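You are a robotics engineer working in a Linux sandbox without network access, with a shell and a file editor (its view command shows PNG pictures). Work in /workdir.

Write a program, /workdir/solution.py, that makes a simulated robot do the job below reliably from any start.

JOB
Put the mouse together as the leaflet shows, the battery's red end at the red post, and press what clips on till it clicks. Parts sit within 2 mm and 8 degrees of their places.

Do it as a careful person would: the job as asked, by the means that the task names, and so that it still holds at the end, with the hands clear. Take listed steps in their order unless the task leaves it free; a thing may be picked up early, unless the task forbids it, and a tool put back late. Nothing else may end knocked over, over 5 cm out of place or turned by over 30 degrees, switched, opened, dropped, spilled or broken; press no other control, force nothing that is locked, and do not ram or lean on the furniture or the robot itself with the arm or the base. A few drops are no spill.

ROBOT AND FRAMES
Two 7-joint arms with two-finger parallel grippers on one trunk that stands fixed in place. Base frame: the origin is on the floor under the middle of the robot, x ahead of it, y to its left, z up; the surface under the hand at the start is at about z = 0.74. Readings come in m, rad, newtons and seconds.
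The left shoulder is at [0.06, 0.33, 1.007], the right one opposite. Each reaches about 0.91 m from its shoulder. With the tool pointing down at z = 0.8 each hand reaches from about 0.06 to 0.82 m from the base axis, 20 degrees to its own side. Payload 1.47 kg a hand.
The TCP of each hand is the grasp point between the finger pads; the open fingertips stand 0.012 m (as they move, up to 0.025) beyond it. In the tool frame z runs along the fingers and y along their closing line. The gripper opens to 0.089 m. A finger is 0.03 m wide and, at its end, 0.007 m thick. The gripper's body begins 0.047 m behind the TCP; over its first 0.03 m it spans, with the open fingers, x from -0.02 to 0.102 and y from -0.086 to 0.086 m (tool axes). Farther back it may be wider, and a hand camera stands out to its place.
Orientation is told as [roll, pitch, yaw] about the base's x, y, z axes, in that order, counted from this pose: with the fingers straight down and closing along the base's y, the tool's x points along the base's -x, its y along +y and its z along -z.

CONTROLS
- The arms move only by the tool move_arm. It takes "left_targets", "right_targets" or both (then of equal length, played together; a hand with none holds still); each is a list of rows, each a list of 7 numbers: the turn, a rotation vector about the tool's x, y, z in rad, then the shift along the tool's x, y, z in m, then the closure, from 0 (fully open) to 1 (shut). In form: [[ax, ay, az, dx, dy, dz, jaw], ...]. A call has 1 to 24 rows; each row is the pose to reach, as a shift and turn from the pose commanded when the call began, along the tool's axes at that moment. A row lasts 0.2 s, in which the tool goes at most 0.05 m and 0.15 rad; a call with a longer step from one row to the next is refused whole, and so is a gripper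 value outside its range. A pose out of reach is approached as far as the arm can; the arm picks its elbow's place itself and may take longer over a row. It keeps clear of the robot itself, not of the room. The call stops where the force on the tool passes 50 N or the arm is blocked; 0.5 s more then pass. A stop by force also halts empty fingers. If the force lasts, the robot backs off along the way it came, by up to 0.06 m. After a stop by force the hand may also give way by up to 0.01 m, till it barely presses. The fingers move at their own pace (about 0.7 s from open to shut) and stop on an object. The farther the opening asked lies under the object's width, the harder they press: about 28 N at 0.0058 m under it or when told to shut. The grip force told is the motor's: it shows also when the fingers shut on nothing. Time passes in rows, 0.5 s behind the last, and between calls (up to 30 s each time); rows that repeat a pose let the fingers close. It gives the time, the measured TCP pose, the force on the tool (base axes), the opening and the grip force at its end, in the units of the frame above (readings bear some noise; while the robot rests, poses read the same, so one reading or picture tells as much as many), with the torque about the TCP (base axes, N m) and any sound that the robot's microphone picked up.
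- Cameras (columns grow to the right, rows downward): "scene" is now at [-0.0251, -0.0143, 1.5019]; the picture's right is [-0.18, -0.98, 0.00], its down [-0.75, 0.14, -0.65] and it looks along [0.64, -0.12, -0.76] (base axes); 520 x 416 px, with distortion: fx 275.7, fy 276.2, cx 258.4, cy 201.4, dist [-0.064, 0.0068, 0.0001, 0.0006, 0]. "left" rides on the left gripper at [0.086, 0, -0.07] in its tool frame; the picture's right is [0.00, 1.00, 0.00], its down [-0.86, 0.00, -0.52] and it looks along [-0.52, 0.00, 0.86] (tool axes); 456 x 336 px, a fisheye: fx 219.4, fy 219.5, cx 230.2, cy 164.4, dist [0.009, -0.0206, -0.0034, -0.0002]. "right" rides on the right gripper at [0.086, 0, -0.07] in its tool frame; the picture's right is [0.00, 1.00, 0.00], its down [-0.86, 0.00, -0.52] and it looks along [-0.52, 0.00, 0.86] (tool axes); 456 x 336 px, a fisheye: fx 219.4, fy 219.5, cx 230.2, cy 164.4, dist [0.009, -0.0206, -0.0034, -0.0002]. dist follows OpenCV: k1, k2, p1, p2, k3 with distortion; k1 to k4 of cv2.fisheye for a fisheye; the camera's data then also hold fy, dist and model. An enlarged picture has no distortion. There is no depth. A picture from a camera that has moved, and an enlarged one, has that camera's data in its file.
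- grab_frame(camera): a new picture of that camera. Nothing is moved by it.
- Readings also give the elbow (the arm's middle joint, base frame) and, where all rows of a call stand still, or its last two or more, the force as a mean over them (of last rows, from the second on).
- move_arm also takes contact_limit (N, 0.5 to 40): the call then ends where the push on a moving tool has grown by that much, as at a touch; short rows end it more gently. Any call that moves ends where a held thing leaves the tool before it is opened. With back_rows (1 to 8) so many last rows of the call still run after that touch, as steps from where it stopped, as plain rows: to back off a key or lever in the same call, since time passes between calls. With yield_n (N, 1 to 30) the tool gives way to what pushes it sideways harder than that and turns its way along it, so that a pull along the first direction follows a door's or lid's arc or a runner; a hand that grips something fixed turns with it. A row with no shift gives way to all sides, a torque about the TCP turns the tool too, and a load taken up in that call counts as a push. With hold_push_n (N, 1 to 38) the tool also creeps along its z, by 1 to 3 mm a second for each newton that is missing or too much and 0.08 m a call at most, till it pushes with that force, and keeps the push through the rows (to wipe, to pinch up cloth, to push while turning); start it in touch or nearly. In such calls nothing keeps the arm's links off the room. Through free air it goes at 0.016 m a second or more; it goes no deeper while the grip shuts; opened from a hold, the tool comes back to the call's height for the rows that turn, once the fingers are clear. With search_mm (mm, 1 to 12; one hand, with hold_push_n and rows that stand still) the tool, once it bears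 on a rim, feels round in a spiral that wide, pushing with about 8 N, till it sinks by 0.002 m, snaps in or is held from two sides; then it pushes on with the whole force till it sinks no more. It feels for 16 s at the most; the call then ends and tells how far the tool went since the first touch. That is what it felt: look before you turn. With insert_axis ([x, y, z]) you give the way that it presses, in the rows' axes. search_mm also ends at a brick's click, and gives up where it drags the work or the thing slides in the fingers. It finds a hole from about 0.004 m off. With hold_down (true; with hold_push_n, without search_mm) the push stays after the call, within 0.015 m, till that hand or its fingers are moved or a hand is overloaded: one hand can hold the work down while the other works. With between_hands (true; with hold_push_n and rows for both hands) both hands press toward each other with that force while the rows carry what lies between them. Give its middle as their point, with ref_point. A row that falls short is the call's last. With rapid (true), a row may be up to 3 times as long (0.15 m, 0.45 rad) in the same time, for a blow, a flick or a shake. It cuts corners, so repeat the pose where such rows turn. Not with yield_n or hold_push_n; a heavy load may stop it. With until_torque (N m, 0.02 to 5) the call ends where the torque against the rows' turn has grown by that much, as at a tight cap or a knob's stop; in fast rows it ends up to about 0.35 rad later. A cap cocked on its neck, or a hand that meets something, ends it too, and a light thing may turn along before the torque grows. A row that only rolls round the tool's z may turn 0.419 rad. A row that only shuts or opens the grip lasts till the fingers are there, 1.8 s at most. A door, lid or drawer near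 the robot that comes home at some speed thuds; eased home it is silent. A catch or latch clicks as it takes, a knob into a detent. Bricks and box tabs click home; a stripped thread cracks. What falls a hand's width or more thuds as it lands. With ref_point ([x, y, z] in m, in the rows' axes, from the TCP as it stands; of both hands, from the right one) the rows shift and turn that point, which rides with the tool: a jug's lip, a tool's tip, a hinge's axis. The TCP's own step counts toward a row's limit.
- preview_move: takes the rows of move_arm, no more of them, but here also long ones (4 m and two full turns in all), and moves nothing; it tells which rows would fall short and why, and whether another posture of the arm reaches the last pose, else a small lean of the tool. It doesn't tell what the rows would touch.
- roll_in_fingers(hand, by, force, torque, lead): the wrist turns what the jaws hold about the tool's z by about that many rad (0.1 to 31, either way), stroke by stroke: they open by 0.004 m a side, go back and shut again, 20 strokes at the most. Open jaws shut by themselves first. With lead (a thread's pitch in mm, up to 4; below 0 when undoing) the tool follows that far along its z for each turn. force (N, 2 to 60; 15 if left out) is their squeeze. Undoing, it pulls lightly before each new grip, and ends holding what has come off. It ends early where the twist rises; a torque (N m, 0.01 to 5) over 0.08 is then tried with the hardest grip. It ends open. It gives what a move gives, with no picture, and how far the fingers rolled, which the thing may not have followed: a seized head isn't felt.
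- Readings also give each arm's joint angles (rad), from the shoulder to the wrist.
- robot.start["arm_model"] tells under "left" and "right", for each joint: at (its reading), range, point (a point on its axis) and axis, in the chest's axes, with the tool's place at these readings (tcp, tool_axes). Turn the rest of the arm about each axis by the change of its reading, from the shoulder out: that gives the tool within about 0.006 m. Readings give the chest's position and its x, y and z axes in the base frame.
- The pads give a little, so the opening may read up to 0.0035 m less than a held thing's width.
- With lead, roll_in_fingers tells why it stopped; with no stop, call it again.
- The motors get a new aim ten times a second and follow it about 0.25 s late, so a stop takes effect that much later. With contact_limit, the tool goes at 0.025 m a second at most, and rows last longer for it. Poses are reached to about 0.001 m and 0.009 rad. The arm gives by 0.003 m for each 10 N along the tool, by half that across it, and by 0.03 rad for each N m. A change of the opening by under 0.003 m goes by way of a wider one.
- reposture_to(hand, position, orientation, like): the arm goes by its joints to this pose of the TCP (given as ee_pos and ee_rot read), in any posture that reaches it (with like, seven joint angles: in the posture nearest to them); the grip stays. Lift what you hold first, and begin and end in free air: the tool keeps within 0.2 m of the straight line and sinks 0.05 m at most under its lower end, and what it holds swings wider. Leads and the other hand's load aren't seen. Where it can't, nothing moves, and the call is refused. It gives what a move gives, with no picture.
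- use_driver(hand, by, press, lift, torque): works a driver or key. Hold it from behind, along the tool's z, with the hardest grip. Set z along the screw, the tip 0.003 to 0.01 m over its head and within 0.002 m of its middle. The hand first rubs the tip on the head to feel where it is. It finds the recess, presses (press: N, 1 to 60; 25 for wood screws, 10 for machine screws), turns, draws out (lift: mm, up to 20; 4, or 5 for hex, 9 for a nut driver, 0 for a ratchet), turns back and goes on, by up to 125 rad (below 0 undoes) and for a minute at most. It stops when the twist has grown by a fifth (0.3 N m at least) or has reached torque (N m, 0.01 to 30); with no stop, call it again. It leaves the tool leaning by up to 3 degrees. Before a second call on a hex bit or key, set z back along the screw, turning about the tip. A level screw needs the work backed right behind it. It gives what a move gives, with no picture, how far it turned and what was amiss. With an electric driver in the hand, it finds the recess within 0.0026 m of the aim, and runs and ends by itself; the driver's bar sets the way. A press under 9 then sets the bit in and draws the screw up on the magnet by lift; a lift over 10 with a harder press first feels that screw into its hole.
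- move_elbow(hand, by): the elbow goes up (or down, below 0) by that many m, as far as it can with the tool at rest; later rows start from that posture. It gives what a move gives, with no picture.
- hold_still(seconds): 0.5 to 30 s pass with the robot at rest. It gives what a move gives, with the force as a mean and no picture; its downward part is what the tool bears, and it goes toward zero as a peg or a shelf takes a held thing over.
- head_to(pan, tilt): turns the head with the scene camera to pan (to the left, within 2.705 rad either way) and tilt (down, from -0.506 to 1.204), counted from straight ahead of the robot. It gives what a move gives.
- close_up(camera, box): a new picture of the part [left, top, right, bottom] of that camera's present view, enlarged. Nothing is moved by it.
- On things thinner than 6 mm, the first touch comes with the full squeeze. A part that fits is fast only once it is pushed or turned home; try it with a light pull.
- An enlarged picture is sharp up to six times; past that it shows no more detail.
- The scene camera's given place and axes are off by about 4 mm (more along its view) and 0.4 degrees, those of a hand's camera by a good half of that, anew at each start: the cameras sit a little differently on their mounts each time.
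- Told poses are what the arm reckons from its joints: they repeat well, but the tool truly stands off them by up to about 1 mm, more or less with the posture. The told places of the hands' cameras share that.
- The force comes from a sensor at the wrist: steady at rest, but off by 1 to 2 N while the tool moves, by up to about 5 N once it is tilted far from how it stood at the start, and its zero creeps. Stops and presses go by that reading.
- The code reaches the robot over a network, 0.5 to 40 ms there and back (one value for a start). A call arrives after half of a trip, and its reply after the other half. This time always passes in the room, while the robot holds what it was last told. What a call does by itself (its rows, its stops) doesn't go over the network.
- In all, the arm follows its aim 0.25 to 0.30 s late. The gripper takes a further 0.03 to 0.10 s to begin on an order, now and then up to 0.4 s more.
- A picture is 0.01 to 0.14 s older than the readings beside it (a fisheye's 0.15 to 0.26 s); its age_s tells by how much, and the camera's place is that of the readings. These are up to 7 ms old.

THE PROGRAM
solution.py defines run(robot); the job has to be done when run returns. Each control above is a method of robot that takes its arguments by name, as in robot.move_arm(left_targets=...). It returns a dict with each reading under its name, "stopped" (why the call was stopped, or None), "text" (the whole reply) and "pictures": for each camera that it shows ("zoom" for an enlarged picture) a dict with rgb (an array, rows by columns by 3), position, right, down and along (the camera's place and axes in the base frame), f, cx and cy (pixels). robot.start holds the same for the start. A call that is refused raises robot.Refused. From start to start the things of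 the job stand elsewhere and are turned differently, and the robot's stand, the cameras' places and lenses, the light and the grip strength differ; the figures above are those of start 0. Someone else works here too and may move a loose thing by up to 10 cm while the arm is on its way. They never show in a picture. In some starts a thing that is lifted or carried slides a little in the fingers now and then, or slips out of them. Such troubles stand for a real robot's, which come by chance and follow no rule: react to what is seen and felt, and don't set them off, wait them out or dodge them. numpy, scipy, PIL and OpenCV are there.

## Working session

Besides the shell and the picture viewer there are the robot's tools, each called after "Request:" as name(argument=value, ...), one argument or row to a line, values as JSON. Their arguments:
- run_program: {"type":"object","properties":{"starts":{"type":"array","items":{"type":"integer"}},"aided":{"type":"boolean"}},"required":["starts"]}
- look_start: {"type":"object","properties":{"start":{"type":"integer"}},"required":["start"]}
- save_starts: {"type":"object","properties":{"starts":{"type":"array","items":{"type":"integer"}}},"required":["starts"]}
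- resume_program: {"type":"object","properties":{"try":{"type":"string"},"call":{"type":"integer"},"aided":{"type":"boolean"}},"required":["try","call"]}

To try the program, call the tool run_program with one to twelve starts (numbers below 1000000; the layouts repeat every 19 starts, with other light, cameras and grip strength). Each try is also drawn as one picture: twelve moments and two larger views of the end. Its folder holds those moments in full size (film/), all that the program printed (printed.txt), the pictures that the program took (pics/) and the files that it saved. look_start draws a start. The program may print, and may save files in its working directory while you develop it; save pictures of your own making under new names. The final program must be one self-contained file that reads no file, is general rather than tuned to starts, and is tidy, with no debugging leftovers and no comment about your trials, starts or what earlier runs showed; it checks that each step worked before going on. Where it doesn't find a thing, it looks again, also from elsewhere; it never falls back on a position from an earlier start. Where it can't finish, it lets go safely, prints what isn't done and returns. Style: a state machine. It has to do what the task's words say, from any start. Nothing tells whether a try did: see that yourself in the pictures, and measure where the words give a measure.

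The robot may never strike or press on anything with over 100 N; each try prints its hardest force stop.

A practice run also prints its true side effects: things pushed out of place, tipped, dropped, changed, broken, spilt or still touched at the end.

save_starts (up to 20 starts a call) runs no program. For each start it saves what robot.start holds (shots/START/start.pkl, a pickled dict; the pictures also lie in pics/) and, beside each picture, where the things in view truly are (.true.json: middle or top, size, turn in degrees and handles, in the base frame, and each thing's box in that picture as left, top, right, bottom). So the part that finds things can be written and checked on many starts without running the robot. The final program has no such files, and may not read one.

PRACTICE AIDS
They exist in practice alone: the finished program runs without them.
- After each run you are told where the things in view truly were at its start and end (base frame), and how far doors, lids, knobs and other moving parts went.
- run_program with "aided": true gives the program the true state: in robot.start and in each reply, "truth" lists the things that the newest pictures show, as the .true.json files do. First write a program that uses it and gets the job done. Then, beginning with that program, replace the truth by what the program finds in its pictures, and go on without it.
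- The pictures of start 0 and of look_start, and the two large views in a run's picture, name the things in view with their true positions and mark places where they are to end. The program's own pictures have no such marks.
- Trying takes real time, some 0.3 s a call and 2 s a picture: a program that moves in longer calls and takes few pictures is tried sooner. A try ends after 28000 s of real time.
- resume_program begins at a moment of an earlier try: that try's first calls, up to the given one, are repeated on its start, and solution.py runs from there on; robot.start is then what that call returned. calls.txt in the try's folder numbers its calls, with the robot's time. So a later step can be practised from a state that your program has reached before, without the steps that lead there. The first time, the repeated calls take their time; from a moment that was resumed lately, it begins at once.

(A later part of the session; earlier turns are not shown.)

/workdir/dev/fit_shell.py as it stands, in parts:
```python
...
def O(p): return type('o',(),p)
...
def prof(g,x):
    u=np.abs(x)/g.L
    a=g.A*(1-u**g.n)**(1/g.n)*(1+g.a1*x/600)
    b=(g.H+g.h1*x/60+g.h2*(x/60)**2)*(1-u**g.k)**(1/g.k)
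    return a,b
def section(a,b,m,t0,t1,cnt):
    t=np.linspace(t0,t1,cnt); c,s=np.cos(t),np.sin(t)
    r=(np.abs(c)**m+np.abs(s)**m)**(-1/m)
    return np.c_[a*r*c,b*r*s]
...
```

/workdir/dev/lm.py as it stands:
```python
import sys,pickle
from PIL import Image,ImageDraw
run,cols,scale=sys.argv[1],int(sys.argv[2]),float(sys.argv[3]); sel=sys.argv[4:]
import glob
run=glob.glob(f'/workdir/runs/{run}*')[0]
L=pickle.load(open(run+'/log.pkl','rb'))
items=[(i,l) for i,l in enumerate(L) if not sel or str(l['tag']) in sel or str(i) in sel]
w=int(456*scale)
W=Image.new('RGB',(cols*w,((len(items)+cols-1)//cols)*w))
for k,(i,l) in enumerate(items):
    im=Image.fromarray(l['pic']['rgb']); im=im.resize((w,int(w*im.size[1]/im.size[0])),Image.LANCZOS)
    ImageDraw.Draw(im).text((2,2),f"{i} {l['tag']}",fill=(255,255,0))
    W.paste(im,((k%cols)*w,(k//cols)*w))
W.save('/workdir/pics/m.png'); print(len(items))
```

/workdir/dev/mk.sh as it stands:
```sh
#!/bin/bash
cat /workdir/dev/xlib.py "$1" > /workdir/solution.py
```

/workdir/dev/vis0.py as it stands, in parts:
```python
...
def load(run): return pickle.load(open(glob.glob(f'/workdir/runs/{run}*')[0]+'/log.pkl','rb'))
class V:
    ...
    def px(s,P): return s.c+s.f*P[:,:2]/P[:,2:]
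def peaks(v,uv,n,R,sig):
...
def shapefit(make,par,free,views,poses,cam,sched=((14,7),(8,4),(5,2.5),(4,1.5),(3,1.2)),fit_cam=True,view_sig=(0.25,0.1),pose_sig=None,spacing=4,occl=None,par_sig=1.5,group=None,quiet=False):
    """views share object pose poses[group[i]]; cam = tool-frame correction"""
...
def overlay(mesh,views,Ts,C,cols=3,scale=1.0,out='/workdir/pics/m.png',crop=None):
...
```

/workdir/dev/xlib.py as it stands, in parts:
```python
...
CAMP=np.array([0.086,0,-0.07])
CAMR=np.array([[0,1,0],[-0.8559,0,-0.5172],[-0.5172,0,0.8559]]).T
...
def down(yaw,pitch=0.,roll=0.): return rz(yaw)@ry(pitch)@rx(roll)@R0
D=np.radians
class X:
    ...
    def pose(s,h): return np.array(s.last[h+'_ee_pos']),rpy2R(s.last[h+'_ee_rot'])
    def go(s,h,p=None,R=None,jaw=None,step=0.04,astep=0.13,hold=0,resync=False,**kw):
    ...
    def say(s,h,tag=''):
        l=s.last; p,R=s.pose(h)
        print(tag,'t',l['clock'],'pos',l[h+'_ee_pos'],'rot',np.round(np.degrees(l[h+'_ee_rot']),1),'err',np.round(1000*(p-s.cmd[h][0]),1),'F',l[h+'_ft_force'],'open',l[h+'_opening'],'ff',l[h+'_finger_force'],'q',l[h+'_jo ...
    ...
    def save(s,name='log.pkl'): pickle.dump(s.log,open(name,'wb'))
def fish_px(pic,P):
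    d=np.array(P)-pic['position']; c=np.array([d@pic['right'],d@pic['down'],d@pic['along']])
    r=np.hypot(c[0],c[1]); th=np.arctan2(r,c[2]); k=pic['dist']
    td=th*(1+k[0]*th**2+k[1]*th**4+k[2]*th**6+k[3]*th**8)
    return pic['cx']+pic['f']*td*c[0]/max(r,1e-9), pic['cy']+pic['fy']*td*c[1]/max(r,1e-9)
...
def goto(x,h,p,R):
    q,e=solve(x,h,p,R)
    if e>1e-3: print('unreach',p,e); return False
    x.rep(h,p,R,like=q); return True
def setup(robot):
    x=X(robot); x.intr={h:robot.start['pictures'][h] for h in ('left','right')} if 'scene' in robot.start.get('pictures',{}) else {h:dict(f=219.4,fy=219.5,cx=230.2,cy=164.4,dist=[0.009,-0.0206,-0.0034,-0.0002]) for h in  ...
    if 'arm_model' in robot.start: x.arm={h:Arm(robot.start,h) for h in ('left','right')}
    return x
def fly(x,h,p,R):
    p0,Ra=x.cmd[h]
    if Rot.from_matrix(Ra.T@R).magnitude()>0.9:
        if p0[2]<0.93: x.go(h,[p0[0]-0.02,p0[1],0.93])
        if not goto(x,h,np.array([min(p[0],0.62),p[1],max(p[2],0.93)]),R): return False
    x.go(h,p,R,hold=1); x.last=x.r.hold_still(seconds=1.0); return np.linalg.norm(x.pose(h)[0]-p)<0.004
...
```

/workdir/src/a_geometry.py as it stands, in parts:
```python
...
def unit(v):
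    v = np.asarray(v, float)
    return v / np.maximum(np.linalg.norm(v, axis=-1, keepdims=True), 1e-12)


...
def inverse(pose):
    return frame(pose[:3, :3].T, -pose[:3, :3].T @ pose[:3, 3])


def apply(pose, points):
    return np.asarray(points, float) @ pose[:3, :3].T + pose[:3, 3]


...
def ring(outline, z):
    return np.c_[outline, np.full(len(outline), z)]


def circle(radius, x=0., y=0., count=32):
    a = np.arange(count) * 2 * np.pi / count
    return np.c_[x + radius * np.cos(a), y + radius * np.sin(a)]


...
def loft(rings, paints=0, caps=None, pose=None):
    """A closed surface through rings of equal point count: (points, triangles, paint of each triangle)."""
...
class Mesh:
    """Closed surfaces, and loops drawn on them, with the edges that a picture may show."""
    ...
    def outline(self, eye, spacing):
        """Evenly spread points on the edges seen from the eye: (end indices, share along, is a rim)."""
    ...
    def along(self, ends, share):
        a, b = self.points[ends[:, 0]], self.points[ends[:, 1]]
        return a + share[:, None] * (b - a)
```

View /workdir/pics/f_pink.png

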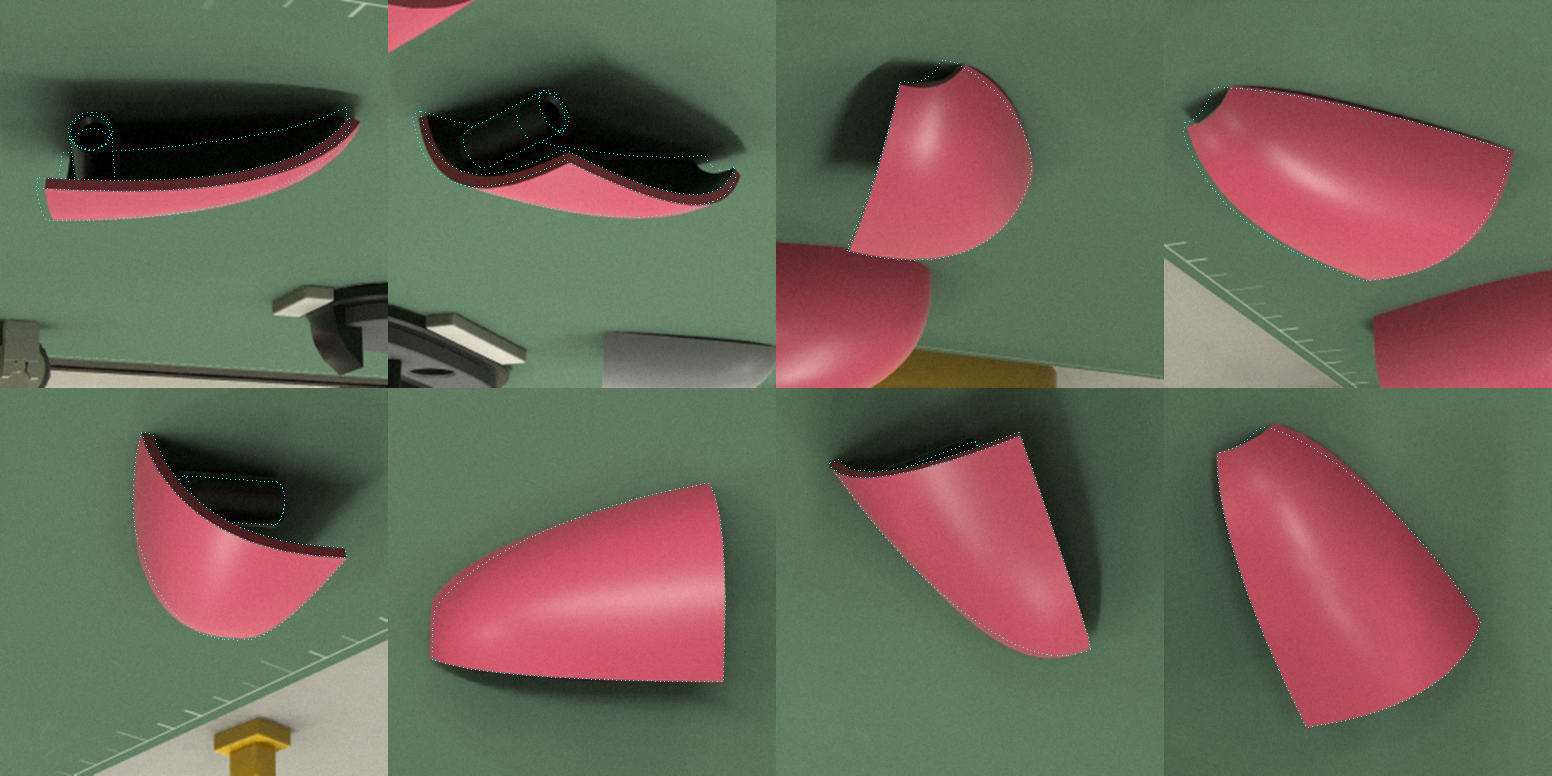

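```bash
cd /workdir && cat > dev/fit_cover.py <<'EOF'
exec(open('/workdir/dev/fit_shell.py').read().split("if __name__")[0])
def cover2(p,side=1):
    g=O(p); s=np.linspace(0,1,13); xs=g.x0+(g.x1-g.x0)*np.sin(s*np.pi/2*.9)/np.sin(np.pi/2*.9); R=[]
    A=CubicSpline(np.linspace(0,1,5),[p[f'a{i}'] for i in range(5)])(s); B=CubicSpline(np.linspace(0,1,5),[p[f'b{i}'] for i in range(5)])(s)
    for x,a,b,u in zip(xs,A,B,s):
        pts=[]; t=g.t+g.t1*u**3
        for aa,bb in ((a,b),(a-t,b-t)):
            y0=min(g.y0+g.y1*u+g.y2*u*u,aa-.2); z=bb*(1-(y0/aa)**g.m)**(1/g.m); pts.append(section(aa,bb,g.m,0,np.arctan2(z/bb,y0/aa),12))
        R.append(np.c_[np.full(24,x),np.vstack([pts[0],pts[1][::-1]])]*[1,side,1])
    tube=loft([ring(circle(r,g.tx,side*g.ty,20),z) for r,z in ((g.ri,g.tz+.5),(g.ri,g.tz),(g.tr,g.tz),(g.tr,26))],1)
    return [loft(R),tube],[]
def rescore(m,views,C,T):
    sc=[]
    for v,cc in zip(views,C):
        A=inverse(cc)@T; e,sh,rim=m.outline(inverse(A)[:3,3],8/v.f); Q=m.along(e,sh); uv=v.px(apply(A,Q)); t=unit(v.px(apply(A,Q+1e-3*unit(m.points[e[:,1]]-m.points[e[:,0]])))-uv)
        d,w=peaks(v,uv,np.c_[-t[:,1],t[:,0]],3,3); sc.append(w.mean())
    return np.mean(sc)
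if __name__=='__main__':
    p,Ts=pickle.load(open('/workdir/dev/pink.pkl','rb')); g=O(p)
    s=np.linspace(0,1,5); xs=9.5+(58.5-9.5)*np.sin(s*np.pi/2*.9)/np.sin(np.pi/2*.9); a,b=prof(g,xs)
    par=dict(m=2.62,t=1.9,t1=0,x0=9.5,x1=58.5,y0=7.5,y1=0,y2=0,tx=15.5,ty=15,tr=3.6,ri=2.4,tz=6.6); par.update({f'a{i}':a[i] for i in range(5)}); par.update({f'b{i}':b[i] for i in range(5)}); par.update(a4=13,b4=8)
    for name,side in (('pink',1),('grey',-1)):
        views=[V(l['pic']) for l in L if l['tag']==name]; mk=lambda p:cover2(p,side)
        Ts=pickle.load(open(f'/workdir/dev/{name}.pkl','rb'))[1]
        p,Ts,_,C=shapefit(mk,par,[],views,Ts,cam,fit_cam=False,sched=((40,8),(19,12),(19,10),(19,8),(12,6),(8,4)),view_sig=(.1,.01),pose_sig=[5,5,5,20,20,20],quiet=True,spacing=8)
        free=[k for k in par if k not in('x0','a0')]
        for rep in range(2):
            p,Ts,_,C=shapefit(mk,p,free,views,Ts,cam,fit_cam=False,sched=((19,12),(19,10),(15,7),(10,5),(7,3.5),(5,2.5),(4,1.5),(3,1.2))[rep*2:],view_sig=(.15,.01),pose_sig=[3,3,3,5,5,5],par_sig=1.)
        overlay(Mesh(*mk(p)),views[:8],Ts*8,C,cols=4,scale=.85,out=f'/workdir/pics/f_{name}.png')
        print('lowest',apply(Ts[0],Mesh(*mk(p)).points)[:,2].min()); par=p
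        pickle.dump((p,Ts),open(f'/workdir/dev/{name}2.pkl','wb'))
EOF
time python3 dev/fit_cover.py
```

```text
inliers 0.69 rms 0.46 cam [ 1.48 -0.45  0.39 -0.56 -0.4  -0.06] view rms [0.06 0.14 0.02 0.   0.   0.  ]
m=2.67(0.02) t=1.91(0.04) t1=-0.94(0.28) x1=58.71(0.12) y0=7.59(0.16) y1=-0.17(0.50) y2=0.07(0.41) tx=16.36(0.12) ty=14.71(0.11) tr=3.51(0.06) ri=3.46(0.09) tz=6.43(0.13) a1=28.05(0.11) a2=25.15(0.16) a3=19.67(0.22) a4=13.60(0.34) b0=31.73(0.13) b1=27.14(0.11) b2=21.47(0.10) b3=15.65(0.12) b4=8.81(0.51)
pose [ 550.74 -266.47  738.48] [ 81.07  -4.15 109.37]
inliers 0.71 rms 0.47 cam [ 1.48 -0.45  0.39 -0.56 -0.4  -0.06] view rms [0.06 0.14 0.02 0.   0.   0.  ]
m=2.68(0.02) t=1.90(0.04) t1=-0.59(0.24) x1=58.50(0.13) y0=7.71(0.16) y1=-0.23(0.50) y2=0.12(0.40) tx=16.96(0.12) ty=14.96(0.12) tr=4.00(0.06) ri=3.95(0.07) tz=6.60(0.12) a1=28.07(0.11) a2=25.25(0.15) a3=19.85(0.21) a4=13.75(0.30) b0=31.82(0.12) b1=27.25(0.10) b2=21.59(0.09) b3=15.87(0.12) b4=9.26(0.36)
pose [ 550.64 -266.53  738.48] [ 81.29  -4.09 109.32]
lowest 751.2142783425089
inliers 0.70 rms 0.51 cam [ 1.48 -0.45  0.39 -0.56 -0.4  -0.06] view rms [0.17 0.12 0.01 0.   0.   0.  ]
m=2.64(0.04) t=1.84(0.06) t1=-1.42(0.39) x1=58.82(0.13) y0=6.29(0.23) y1=-0.65(0.58) y2=0.44(0.49) tx=15.96(0.24) ty=14.80(0.17) tr=4.01(0.09) ri=3.98(0.13) tz=6.66(0.20) a1=28.04(0.13) a2=25.01(0.18) a3=19.56(0.25) a4=13.71(0.45) b0=32.04(0.18) b1=27.14(0.16) b2=21.40(0.13) b3=15.50(0.16) b4=9.64(0.38)
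pose [616.71 -62.46 738.53] [-81.73  -3.86 161.41]
inliers 0.70 rms 0.49 cam [ 1.48 -0.45  0.39 -0.56 -0.4  -0.06] view rms [0.17 0.12 0.01 0.   0.   0.  ]
m=2.61(0.03) t=1.85(0.06) t1=-1.71(0.34) x1=58.90(0.11) y0=6.07(0.22) y1=-0.70(0.56) y2=0.69(0.45) tx=15.26(0.15) ty=15.06(0.12) tr=3.89(0.08) ri=4.21(0.12) tz=6.71(0.16) a1=28.06(0.12) a2=25.01(0.17) a3=19.54(0.24) a4=13.29(0.29) b0=31.93(0.17) b1=27.05(0.15) b2=21.32(0.13) b3=15.37(0.15) b4=9.60(0.28)
pose [616.67 -62.67 738.56] [-81.31  -3.86 161.37]
lowest 749.6850535582951
real	0m4.943s
user	0m8.628s
sys	0m0.197s
```

View /workdir/pics/f_pink.png

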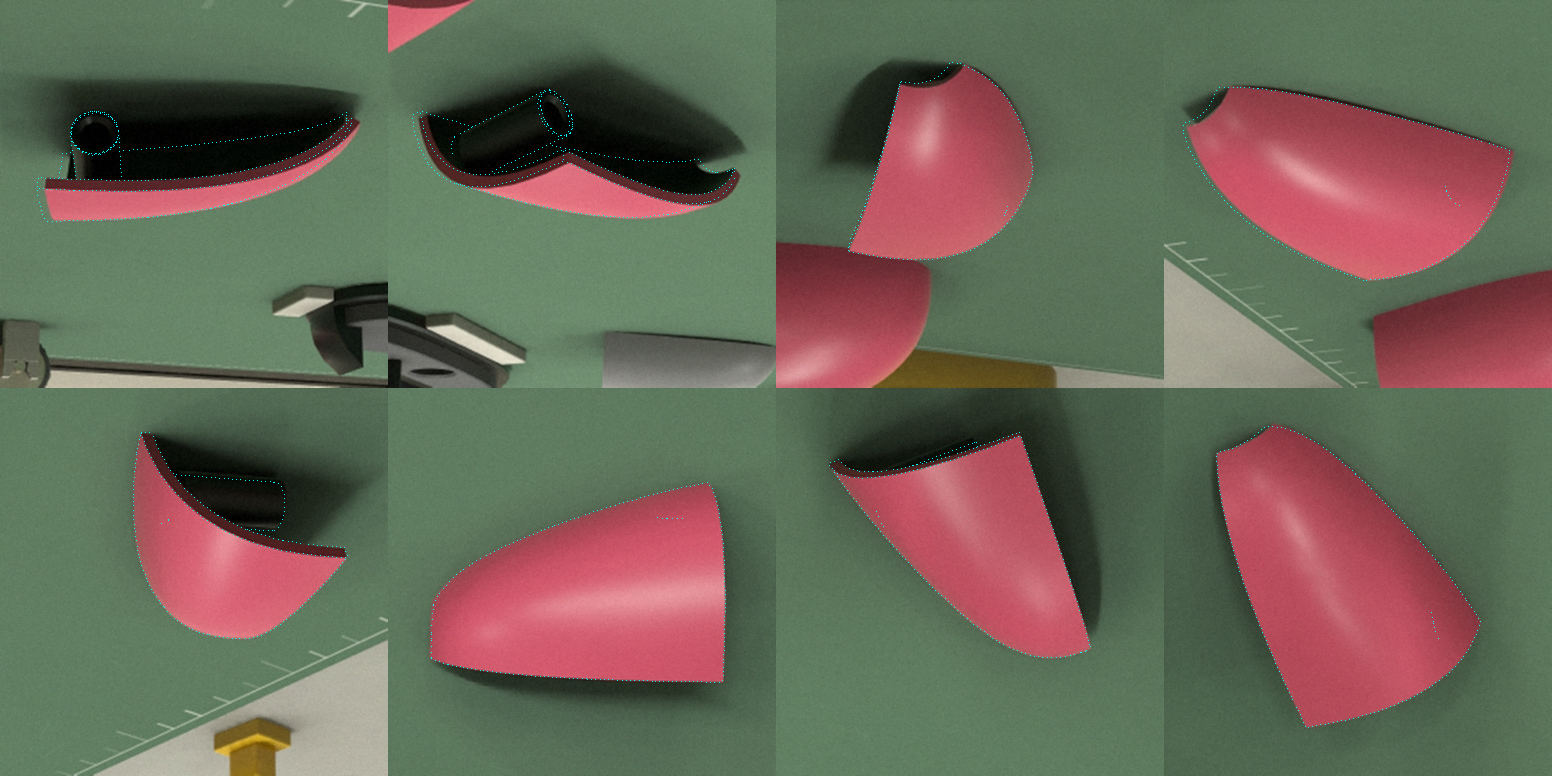

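```bash
cd /workdir && sed -i 's/sched=((19,12),(19,10),(15,7),(10,5),(7,3.5),(5,2.5),(4,1.5),(3,1.2))\[rep\*2:\],view_sig=(.15,.01)/sched=((20,3),(20,3),(7,3.5),(5,2.5),(4,1.5),(3,1.2)),view_sig=(.6,.01)/; s/(g.tr,26))/(g.tr,24))/' dev/fit_cover.py && sed -i 's/; par=p$/; par=dict(p,y0=7.5,y1=0,y2=0,t1=0,ri=2.6)/' dev/fit_cover.py && python3 dev/fit_cover.py
```

```text
inliers 0.87 rms 0.37 cam [ 1.48 -0.45  0.39 -0.56 -0.4  -0.06] view rms [0.35 0.28 0.19 0.   0.   0.  ]
m=2.61(0.02) t=1.90(0.03) t1=1.13(0.23) x1=58.86(0.12) y0=7.79(0.15) y1=-0.09(0.47) y2=-0.03(0.39) tx=15.44(0.09) ty=15.19(0.09) tr=3.63(0.06) ri=2.36(0.12) tz=6.77(0.12) a1=28.06(0.09) a2=25.07(0.13) a3=19.60(0.18) a4=12.79(0.28) b0=31.69(0.11) b1=27.14(0.10) b2=21.46(0.09) b3=15.69(0.10) b4=8.72(0.44)
pose [ 550.77 -266.12  738.6 ] [ 80.93  -4.07 109.49]
inliers 0.87 rms 0.36 cam [ 1.48 -0.45  0.39 -0.56 -0.4  -0.06] view rms [0.35 0.28 0.18 0.   0.   0.  ]
m=2.62(0.02) t=1.89(0.03) t1=1.41(0.21) x1=58.84(0.12) y0=7.85(0.14) y1=-0.14(0.47) y2=-0.00(0.39) tx=15.45(0.09) ty=15.20(0.09) tr=3.62(0.06) ri=2.35(0.12) tz=6.81(0.11) a1=28.06(0.09) a2=25.08(0.13) a3=19.62(0.18) a4=12.72(0.28) b0=31.74(0.11) b1=27.20(0.10) b2=21.52(0.08) b3=15.77(0.10) b4=9.25(0.41)
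pose [ 550.7  -266.14  738.58] [ 81.06  -4.07 109.46]
lowest 751.0148527764544
inliers 0.89 rms 0.34 cam [ 1.48 -0.45  0.39 -0.56 -0.4  -0.06] view rms [0.35 0.69 0.11 0.   0.   0.  ]
m=2.61(0.03) t=1.87(0.05) t1=0.93(0.30) x1=58.98(0.15) y0=7.76(0.18) y1=-0.29(0.52) y2=0.27(0.41) tx=15.50(0.16) ty=15.14(0.11) tr=3.65(0.08) ri=3.57(0.12) tz=6.61(0.13) a1=28.06(0.11) a2=25.06(0.15) a3=19.63(0.20) a4=12.76(0.34) b0=31.88(0.15) b1=27.21(0.13) b2=21.54(0.11) b3=15.78(0.13) b4=9.60(0.40)
pose [616.82 -62.77 738.19] [-81.19  -3.96 161.44]
inliers 0.93 rms 0.35 cam [ 1.48 -0.45  0.39 -0.56 -0.4  -0.06] view rms [0.35 0.69 0.14 0.   0.   0.  ]
m=2.61(0.03) t=1.85(0.05) t1=1.34(0.32) x1=58.94(0.15) y0=7.82(0.17) y1=-0.48(0.52) y2=0.45(0.39) tx=15.63(0.15) ty=15.13(0.10) tr=3.74(0.08) ri=3.79(0.11) tz=6.67(0.13) a1=28.06(0.10) a2=25.07(0.15) a3=19.64(0.20) a4=12.80(0.36) b0=31.89(0.15) b1=27.20(0.13) b2=21.54(0.11) b3=15.79(0.12) b4=9.67(0.44)
pose [616.86 -62.77 738.18] [-81.23  -3.97 161.45]
lowest 750.6486215620864
```

View /workdir/pics/f_pink.png

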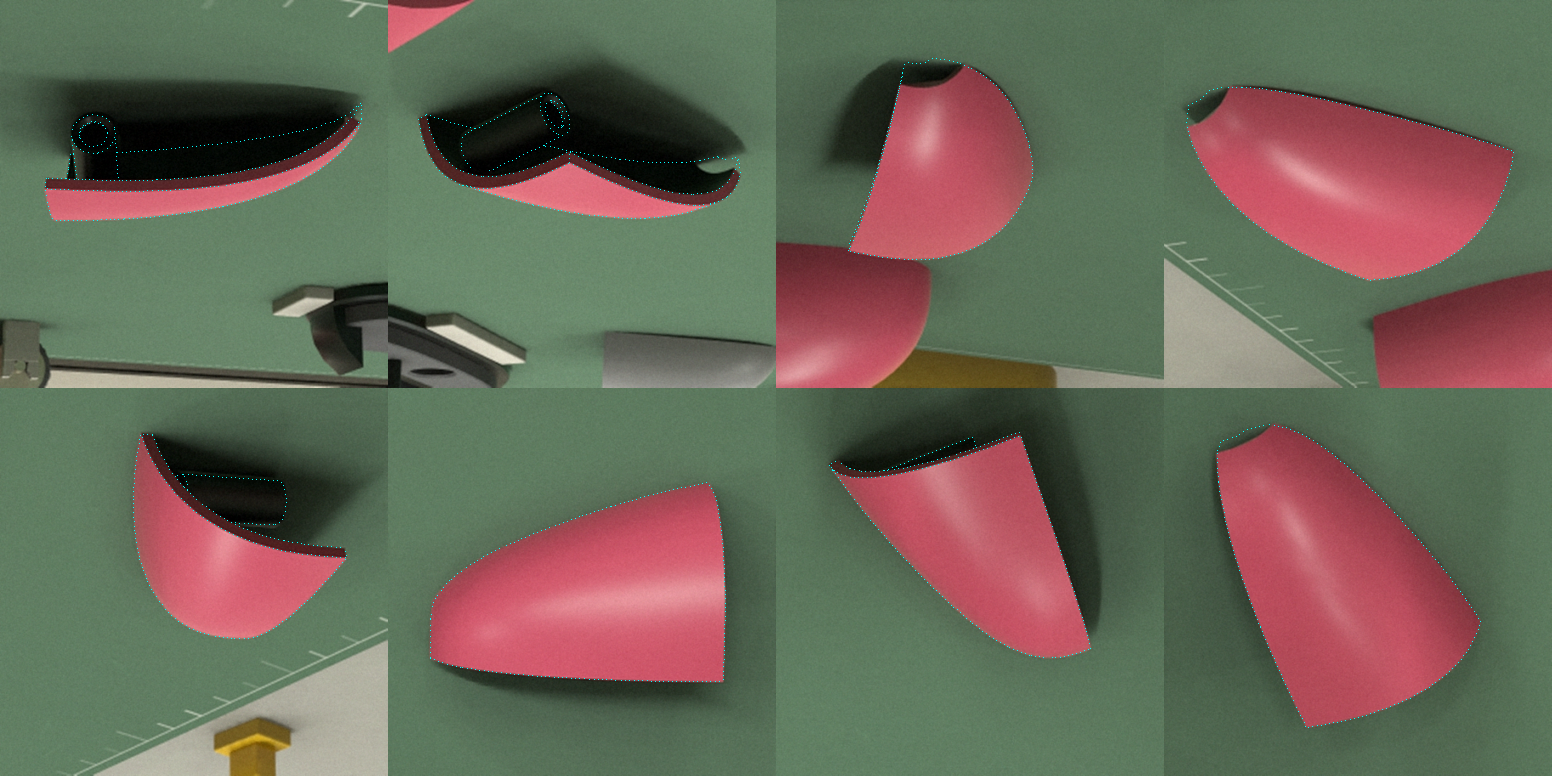

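```bash
cd /workdir
cat > dev/e9.py <<'EOF'
def run(robot):
    t0=time.time(); x=setup(robot); T=robot.start['truth']
    T=T['things'] if isinstance(T,dict) else T
    pos={t['name']:t['centre'] for t in T}
    if 'green project board' in pos: b=np.array(pos['green project board'][:2])+[0.03,0]
    elif 'cream basket' in pos: b=np.array(pos['cream basket'][:2])+[0.085,-0.468]
    else: b=np.array(pos['mouse circuit board'][:2])+[0.095,-0.13]
    print('base',b)
    x.log.append(dict(tag='start',pic=robot.start['pictures']['scene'],base=b,truth=T))
    for h,s in (('left',1),('right',-1)):
        goto(x,h,np.array([0.36,s*0.5,1.0]),down(np.pi+s*np.pi/2))
    robot.head_to(pan=float(np.arctan2(b[1],b[0])),tilt=0.87); x.last=robot.hold_still(seconds=1.0)
    r=robot.grab_frame(camera='scene'); p=r['pictures']['scene']; x.log.append(dict(tag='scene',pic=p,truth=r.get('truth')))
    for dy in (0.25,0,-0.25):
        d=np.array([b[0]-0.04,b[1]+dy,0.755])-p['position']; u=p['cx']+p['f']*(d@p['right'])/(d@p['along']); v=p['cy']+p['f']*(d@p['down'])/(d@p['along']); w=p['f']*0.2
        r=robot.close_up(camera='scene',box=[float(u-w),float(v-w*.8),float(u+w),float(v+w*.8)]); x.log.append(dict(tag='szoom',pic=r['pictures']['zoom'],truth=r.get('truth')))
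    for h,s in (('left',1),('right',-1)):
        R=down(np.pi+s*np.pi/2,D(13))
        for dy in (0.09,0.27):
            cam=np.array([b[0]-0.04,b[1]+s*dy,0.751+0.29]); p=cam-R@CAMP
            print(h,dy,p,R[:,0],fly(x,h,p,R)); x.say(h)
            for dx in (-0.095,0.095):
                u,v=230+0,164-219.4*D(18); pic=dict(x.intr[h]); Rc=R@CAMR; pic.update(position=cam,right=Rc[:,0],down=Rc[:,1],along=Rc[:,2])
                u,v=fish_px(pic,np.array([cam[0]+dx,cam[1],0.751])); w=88
                r=robot.close_up(camera=h,box=[float(u-w),float(max(v-w,0)),float(u+w),float(max(v-w,0)+2*w)]); x.log.append(dict(tag='top',hand=h,pic=r['pictures']['zoom'],pose=x.pose(h),truth=r.get('truth')))
        x.go(h,[0.36,s*0.5,1.0])
    x.save(); print('real',time.time()-t0, time.ctime())
EOF
dev/mk.sh dev/e9.py; python3 -c "
import sys; exec(open('dev/xlib.py').read()); print(down(np.pi+np.pi/2,D(13)).round(2))"
```

```text
[[ 0.    1.    0.  ]
 [ 0.97 -0.    0.22]
 [ 0.22  0.   -0.97]]
```

Request:
run_program(
  starts=[0,4],
  aided=true,
)

```text
start 0: the program ran to its end; ended at 35 s after 26 calls; force stops 0; side effects: none; picture: runs/011_start0/film.png
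truly, at the start (base frame, m): blue receiver middle [0.618, 0.169, 0.759], turned -79.0 degrees; brass weight middle [0.776, 0.12, 0.759], turned 107.0 degrees; brass weight middle [0.683, 0.186, 0.759], turned 17.0 degrees; yellow lens middle [0.464, -0.149, 0.747], turned -3.0 degrees; mouse circuit board middle [0.572, 0.032, 0.767], turned -90.0 degrees; grey scroll wheel middle [0.732, -0.223, 0.764], turned -90.0 degrees; mouse battery middle [0.735, 0.197, 0.758], turned -128.0 degrees; white speed button middle [0.677, -0.262, 0.763], turned 165.0 degrees; pink button cover middle [0.553, -0.232, 0.761], turned 109.0 degrees; grey button cover middle [0.583, -0.065, 0.761], turned 161.0 degrees; pink palm shell middle [0.565, -0.339, 0.768], turned -156.0 degrees; blue t-shirt middle [0.569, 0.364, 0.773], its own corners (two of the hem, then the upper outer ends) [[0.689, 0.327, 0.746], [0.576, 0.426, 0.746], [0.557, 0.4, 0.745], [0.613, 0.289, 0.745]], the middle of its top edge [0.505, 0.388, 0.749], 20% lying open; green t-shirt middle [0.57, -0.572, 0.773], its own corners (two of the hem, then the upper outer ends) [[0.689, -0.609, 0.746], [0.577, -0.51, 0.746], [0.557, -0.536, 0.745], [0.613, -0.647, 0.745]], the middle of its top edge [0.505, -0.548, 0.749], 20% lying open; cream basket middle [0.582, 0.37, 0.77], turned -90.0 degrees; green project board middle [0.637, -0.098, 0.753], turned -90.0 degrees; yellow basket middle [0.582, -0.566, 0.77], turned -90.0 degrees
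truly, at the end (base frame, m): blue receiver middle [0.618, 0.169, 0.759], turned -79.0 degrees; brass weight middle [0.683, 0.186, 0.759], turned 17.0 degrees; yellow lens middle [0.464, -0.149, 0.747], turned -3.0 degrees; mouse circuit board middle [0.572, 0.032, 0.767], turned -90.0 degrees; grey scroll wheel middle [0.732, -0.223, 0.764], turned -90.0 degrees; mouse battery middle [0.735, 0.197, 0.758], turned -128.0 degrees; white speed button middle [0.677, -0.262, 0.763], turned 165.0 degrees; pink button cover middle [0.553, -0.232, 0.761], turned 109.0 degrees; grey button cover middle [0.583, -0.065, 0.761], turned 161.0 degrees; pink palm shell middle [0.565, -0.339, 0.768], turned -156.0 degrees; green t-shirt middle [0.57, -0.572, 0.773], its own corners (two of the hem, then the upper outer ends) [[0.689, -0.609, 0.746], [0.577, -0.51, 0.746], [0.557, -0.536, 0.745], [0.613, -0.647, 0.745]], the middle of its top edge [0.505, -0.548, 0.749], 20% lying open; yellow basket middle [0.582, -0.566, 0.77], turned -90.0 degrees; blue t-shirt middle [0.569, 0.364, 0.773], its own corners (two of the hem, then the upper outer ends) [[0.689, 0.327, 0.746], [0.576, 0.426, 0.746], [0.557, 0.4, 0.745], [0.613, 0.289, 0.745]], the middle of its top edge [0.505, 0.388, 0.749], 20% lying open; cream basket middle [0.582, 0.37, 0.77], turned -90.0 degrees
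base [ 0.667 -0.098]
left 0.09 [ 0.627      -0.07604925  0.9534483 ] [2.16353616e-16 9.74370065e-01 2.24951054e-01] False
 t 18.2 pos [0.6091, -0.0397, 0.9561] rot [  0.   12.2 -90.1] err [-17.9  36.3   2.7] F [0.0, 0.0, -0.1] open 0.0887 ff 0.0 q [0.59, 1.101, 0.368, 0.379, -0.494, 1.822, 2.262] {}
left 0.27 [0.627      0.10395075 0.9534483 ] [2.16353616e-16 9.74370065e-01 2.24951054e-01] False
 t 21.7 pos [0.6097, 0.1402, 0.9537] rot [  0.   12.2 -90.1] err [-17.3  36.2   0.3] F [-0.1, 0.0, -0.3] open 0.0887 ff 0.0 q [0.099, 0.489, 0.407, 1.454, -0.387, 1.353, 2.15] {}
right 0.09 [ 0.627      -0.11995075  0.9534483 ] [-2.16353616e-16 -9.74370065e-01  2.24951054e-01] True
 t 29.4 pos [0.6272, -0.12, 0.953] rot [ 0.  13.1 89.8] err [ 0.2 -0.  -0.4] F [0.1, -0.1, -0.2] open 0.0887 ff 0.1 q [0.11, 0.611, 0.48, 1.288, -0.468, 1.44, 2.197] {}
right 0.27 [ 0.627      -0.29995075  0.9534483 ] [-2.16353616e-16 -9.74370065e-01  2.24951054e-01] True
 t 32.7 pos [0.6271, -0.3003, 0.9534] rot [ 0. 13. 90.] err [ 0.1 -0.3 -0. ] F [0.0, 0.1, 0.1] open 0.0887 ff 0.0 q [-0.223, 0.393, 0.438, 1.609, -0.408, 1.246, 1.908] {}
real 30.267447233200073 Wed Dec 23 17:58:30 2026

start 4: the program ran to its end; ended at 37 s after 26 calls; force stops 1, the hardest at 68 N; side effects: none; picture: runs/011_start4/film.png
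truly, at the start (base frame, m): blue receiver middle [0.53, 0.078, 0.748], turned -168.0 degrees; brass weight middle [0.651, 0.103, 0.759], turned -30.0 degrees; mouse circuit board middle [0.622, 0.182, 0.767], turned -90.0 degrees; mouse battery middle [0.74, 0.327, 0.758], turned -9.0 degrees; white speed button middle [0.588, -0.024, 0.763], turned -23.0 degrees; pink button cover middle [0.666, -0.211, 0.761], turned 57.0 degrees; grey button cover middle [0.722, -0.036, 0.761], turned 54.0 degrees; pink palm shell middle [0.518, 0.188, 0.764], turned 133.0 degrees; blue t-shirt middle [0.619, 0.514, 0.773], its own corners (two of the hem, then the upper outer ends) [[0.739, 0.477, 0.746], [0.626, 0.576, 0.746], [0.607, 0.55, 0.745], [0.663, 0.439, 0.745]], the middle of its top edge [0.555, 0.538, 0.749], 20% lying open; cream basket middle [0.632, 0.52, 0.77], turned -90.0 degrees
truly, at the end (base frame, m): blue receiver middle [0.53, 0.078, 0.748], turned -168.0 degrees; brass weight middle [0.651, 0.103, 0.759], turned -30.0 degrees; mouse circuit board middle [0.622, 0.182, 0.767], turned -90.0 degrees; mouse battery middle [0.74, 0.327, 0.758], turned -9.0 degrees; white speed button middle [0.588, -0.024, 0.763], turned -23.0 degrees; pink button cover middle [0.666, -0.211, 0.761], turned 57.0 degrees; grey button cover middle [0.722, -0.036, 0.761], turned 54.0 degrees; pink palm shell middle [0.518, 0.188, 0.764], turned 133.0 degrees; blue t-shirt middle [0.619, 0.514, 0.773], its own corners (two of the hem, then the upper outer ends) [[0.739, 0.477, 0.746], [0.626, 0.576, 0.746], [0.607, 0.55, 0.745], [0.663, 0.439, 0.745]], the middle of its top edge [0.555, 0.538, 0.749], 20% lying open; green t-shirt middle [0.62, -0.422, 0.773], its own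 corners (two of the hem, then the upper outer ends) [[0.739, -0.459, 0.746], [0.627, -0.36, 0.746], [0.607, -0.386, 0.745], [0.663, -0.497, 0.745]], the middle of its top edge [0.555, -0.398, 0.749], 20% lying open; cream basket middle [0.632, 0.52, 0.77], turned -90.0 degrees; yellow basket middle [0.632, -0.416, 0.77], turned -90.0 degrees
base [0.717 0.052]
left 0.09 [0.677      0.07395075 0.9534483 ] [2.16353616e-16 9.74370065e-01 2.24951054e-01] True
 t 17.8 pos [0.6775, 0.0749, 0.9529] rot [ -0.1  13.  -90. ] err [ 0.5  0.9 -0.5] F [-0.1, 0.0, -0.3] open 0.0888 ff 0.0 q [0.354, 1.012, 0.386, 0.569, -0.518, 1.716, 2.114] {}
left 0.27 [0.677      0.25395075 0.9534483 ] [2.16353616e-16 9.74370065e-01 2.24951054e-01] True
 t 22.0 pos [0.6776, 0.2538, 0.9533] rot [ -0.1  13.  -90. ] err [ 0.6 -0.2 -0.1] F [-0.2, 0.3, 0.2] open 0.0888 ff 0.1 q [-0.089, 0.627, 0.445, 1.26, -0.482, 1.396, 1.967] {}
right 0.09 [0.677      0.03004925 0.9534483 ] [-2.16353616e-16 -9.74370065e-01  2.24951054e-01] False
 t 30.5 pos [0.6482, -0.0155, 0.9575] rot [-0.1 11.8 90. ] err [-28.8 -45.5   4.1] F [0.2, 0.4, 0.7] open 0.0888 ff 0.0 q [0.508, 1.136, 0.356, 0.307, -0.501, 1.829, 2.149] {}
right 0.27 [ 0.677      -0.14995075  0.9534483 ] [-2.16353616e-16 -9.74370065e-01  2.24951054e-01] False
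 t 34.1 pos [0.6487, -0.1956, 0.9537] rot [-0.1 11.8 90.1] err [-28.3 -45.6   0.3] F [0.1, 0.7, 0.5] open 0.0888 ff 0.1 q [-0.045, 0.567, 0.485, 1.358, -0.456, 1.372, 2.066] {}
stopped stopped in row 12 (right hand): the force on the tool passed its limit at 68 N (the readings are from after the stop); the commanded pose is now the measured one
real 31.087027311325073 Wed Dec 23 17:58:32 2026
```

View /workdir/runs/011_start4/film.png

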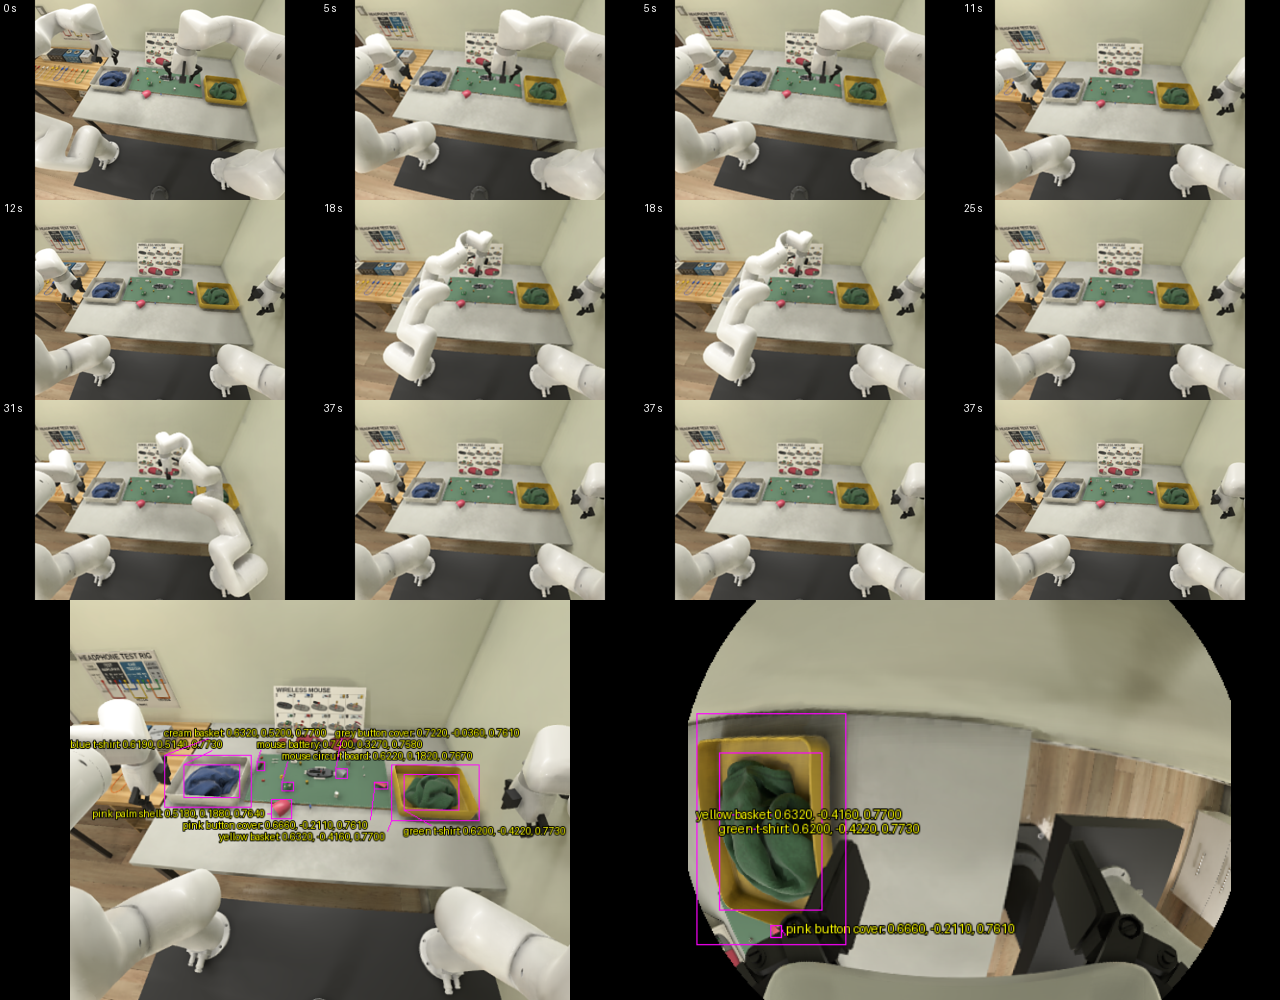

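```bash
cd /workdir && tail -5 runs/011_start4/calls.txt | cut -c1-900; ls runs/011_start4 runs/011_start4/film
```

```text
22 32.6 s move_arm
23 34.1 s hold_still
24 34.2 s close_up
25 34.2 s close_up
26 37.4 s move_arm
runs/011_start4:
calls.txt
film
film.png
log.pkl
pics
printed.txt
solution.py

runs/011_start4/film:
00_0s.png
01_5s.png
02_5s.png
03_11s.png
04_12s.png
05_18s.png
06_18s.png
07_25s.png
08_31s.png
09_37s.png
10_37s.png
11_37s.png
```

```bash
cd /workdir && python3 dev/lm.py 011_start4 4 0.85 szoom top
```

```text
11
```

View /workdir/pics/m.png

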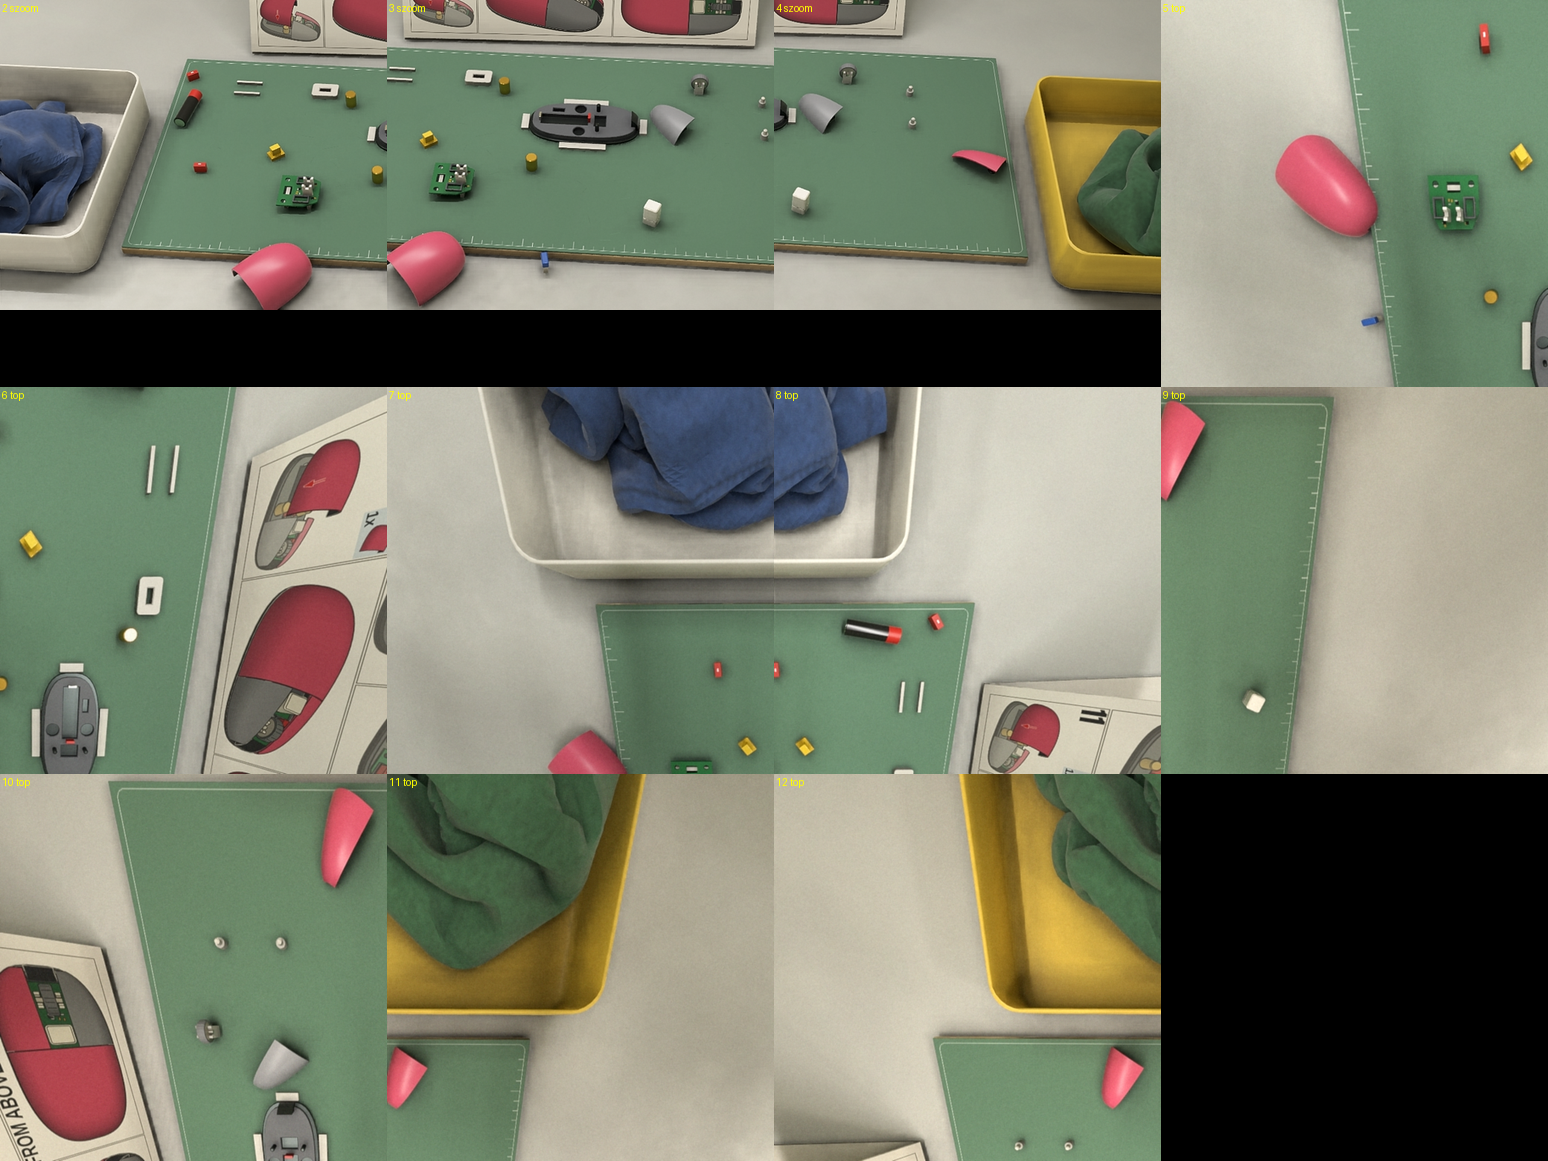

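```bash
cd /workdir && python3 dev/lm.py 006 6 0.55 rec wt bat hold && cp pics/m.png pics/m1.png && python3 dev/lm.py 010 4 0.8 own && python3 - <<'EOF'
import pickle,glob,numpy as np
np.set_printoptions(suppress=True,precision=3,linewidth=200)
L=pickle.load(open(glob.glob('runs/010*')[0]+'/log.pkl','rb'))
for l in L:
    if l['tag']=='own': print(l['open'],l['pic']['f'],l['pic']['cx'],l['pic']['cy'],l['pic']['rgb'].shape)
EOF
```

```text
16
9
0.0887 678.9 456.7 52.0 (456, 456, 3)
0.0887 679.5 0.7 52.0 (456, 456, 3)
0.0887 406.6 228.3 109.0 (456, 456, 3)
0.0527 678.9 456.7 52.0 (456, 456, 3)
0.0527 679.5 0.7 52.0 (456, 456, 3)
0.0527 406.6 228.3 109.0 (456, 456, 3)
0.0127 678.9 456.7 52.0 (456, 456, 3)
0.0127 679.5 0.7 52.0 (456, 456, 3)
0.0127 406.6 228.3 109.0 (456, 456, 3)
```

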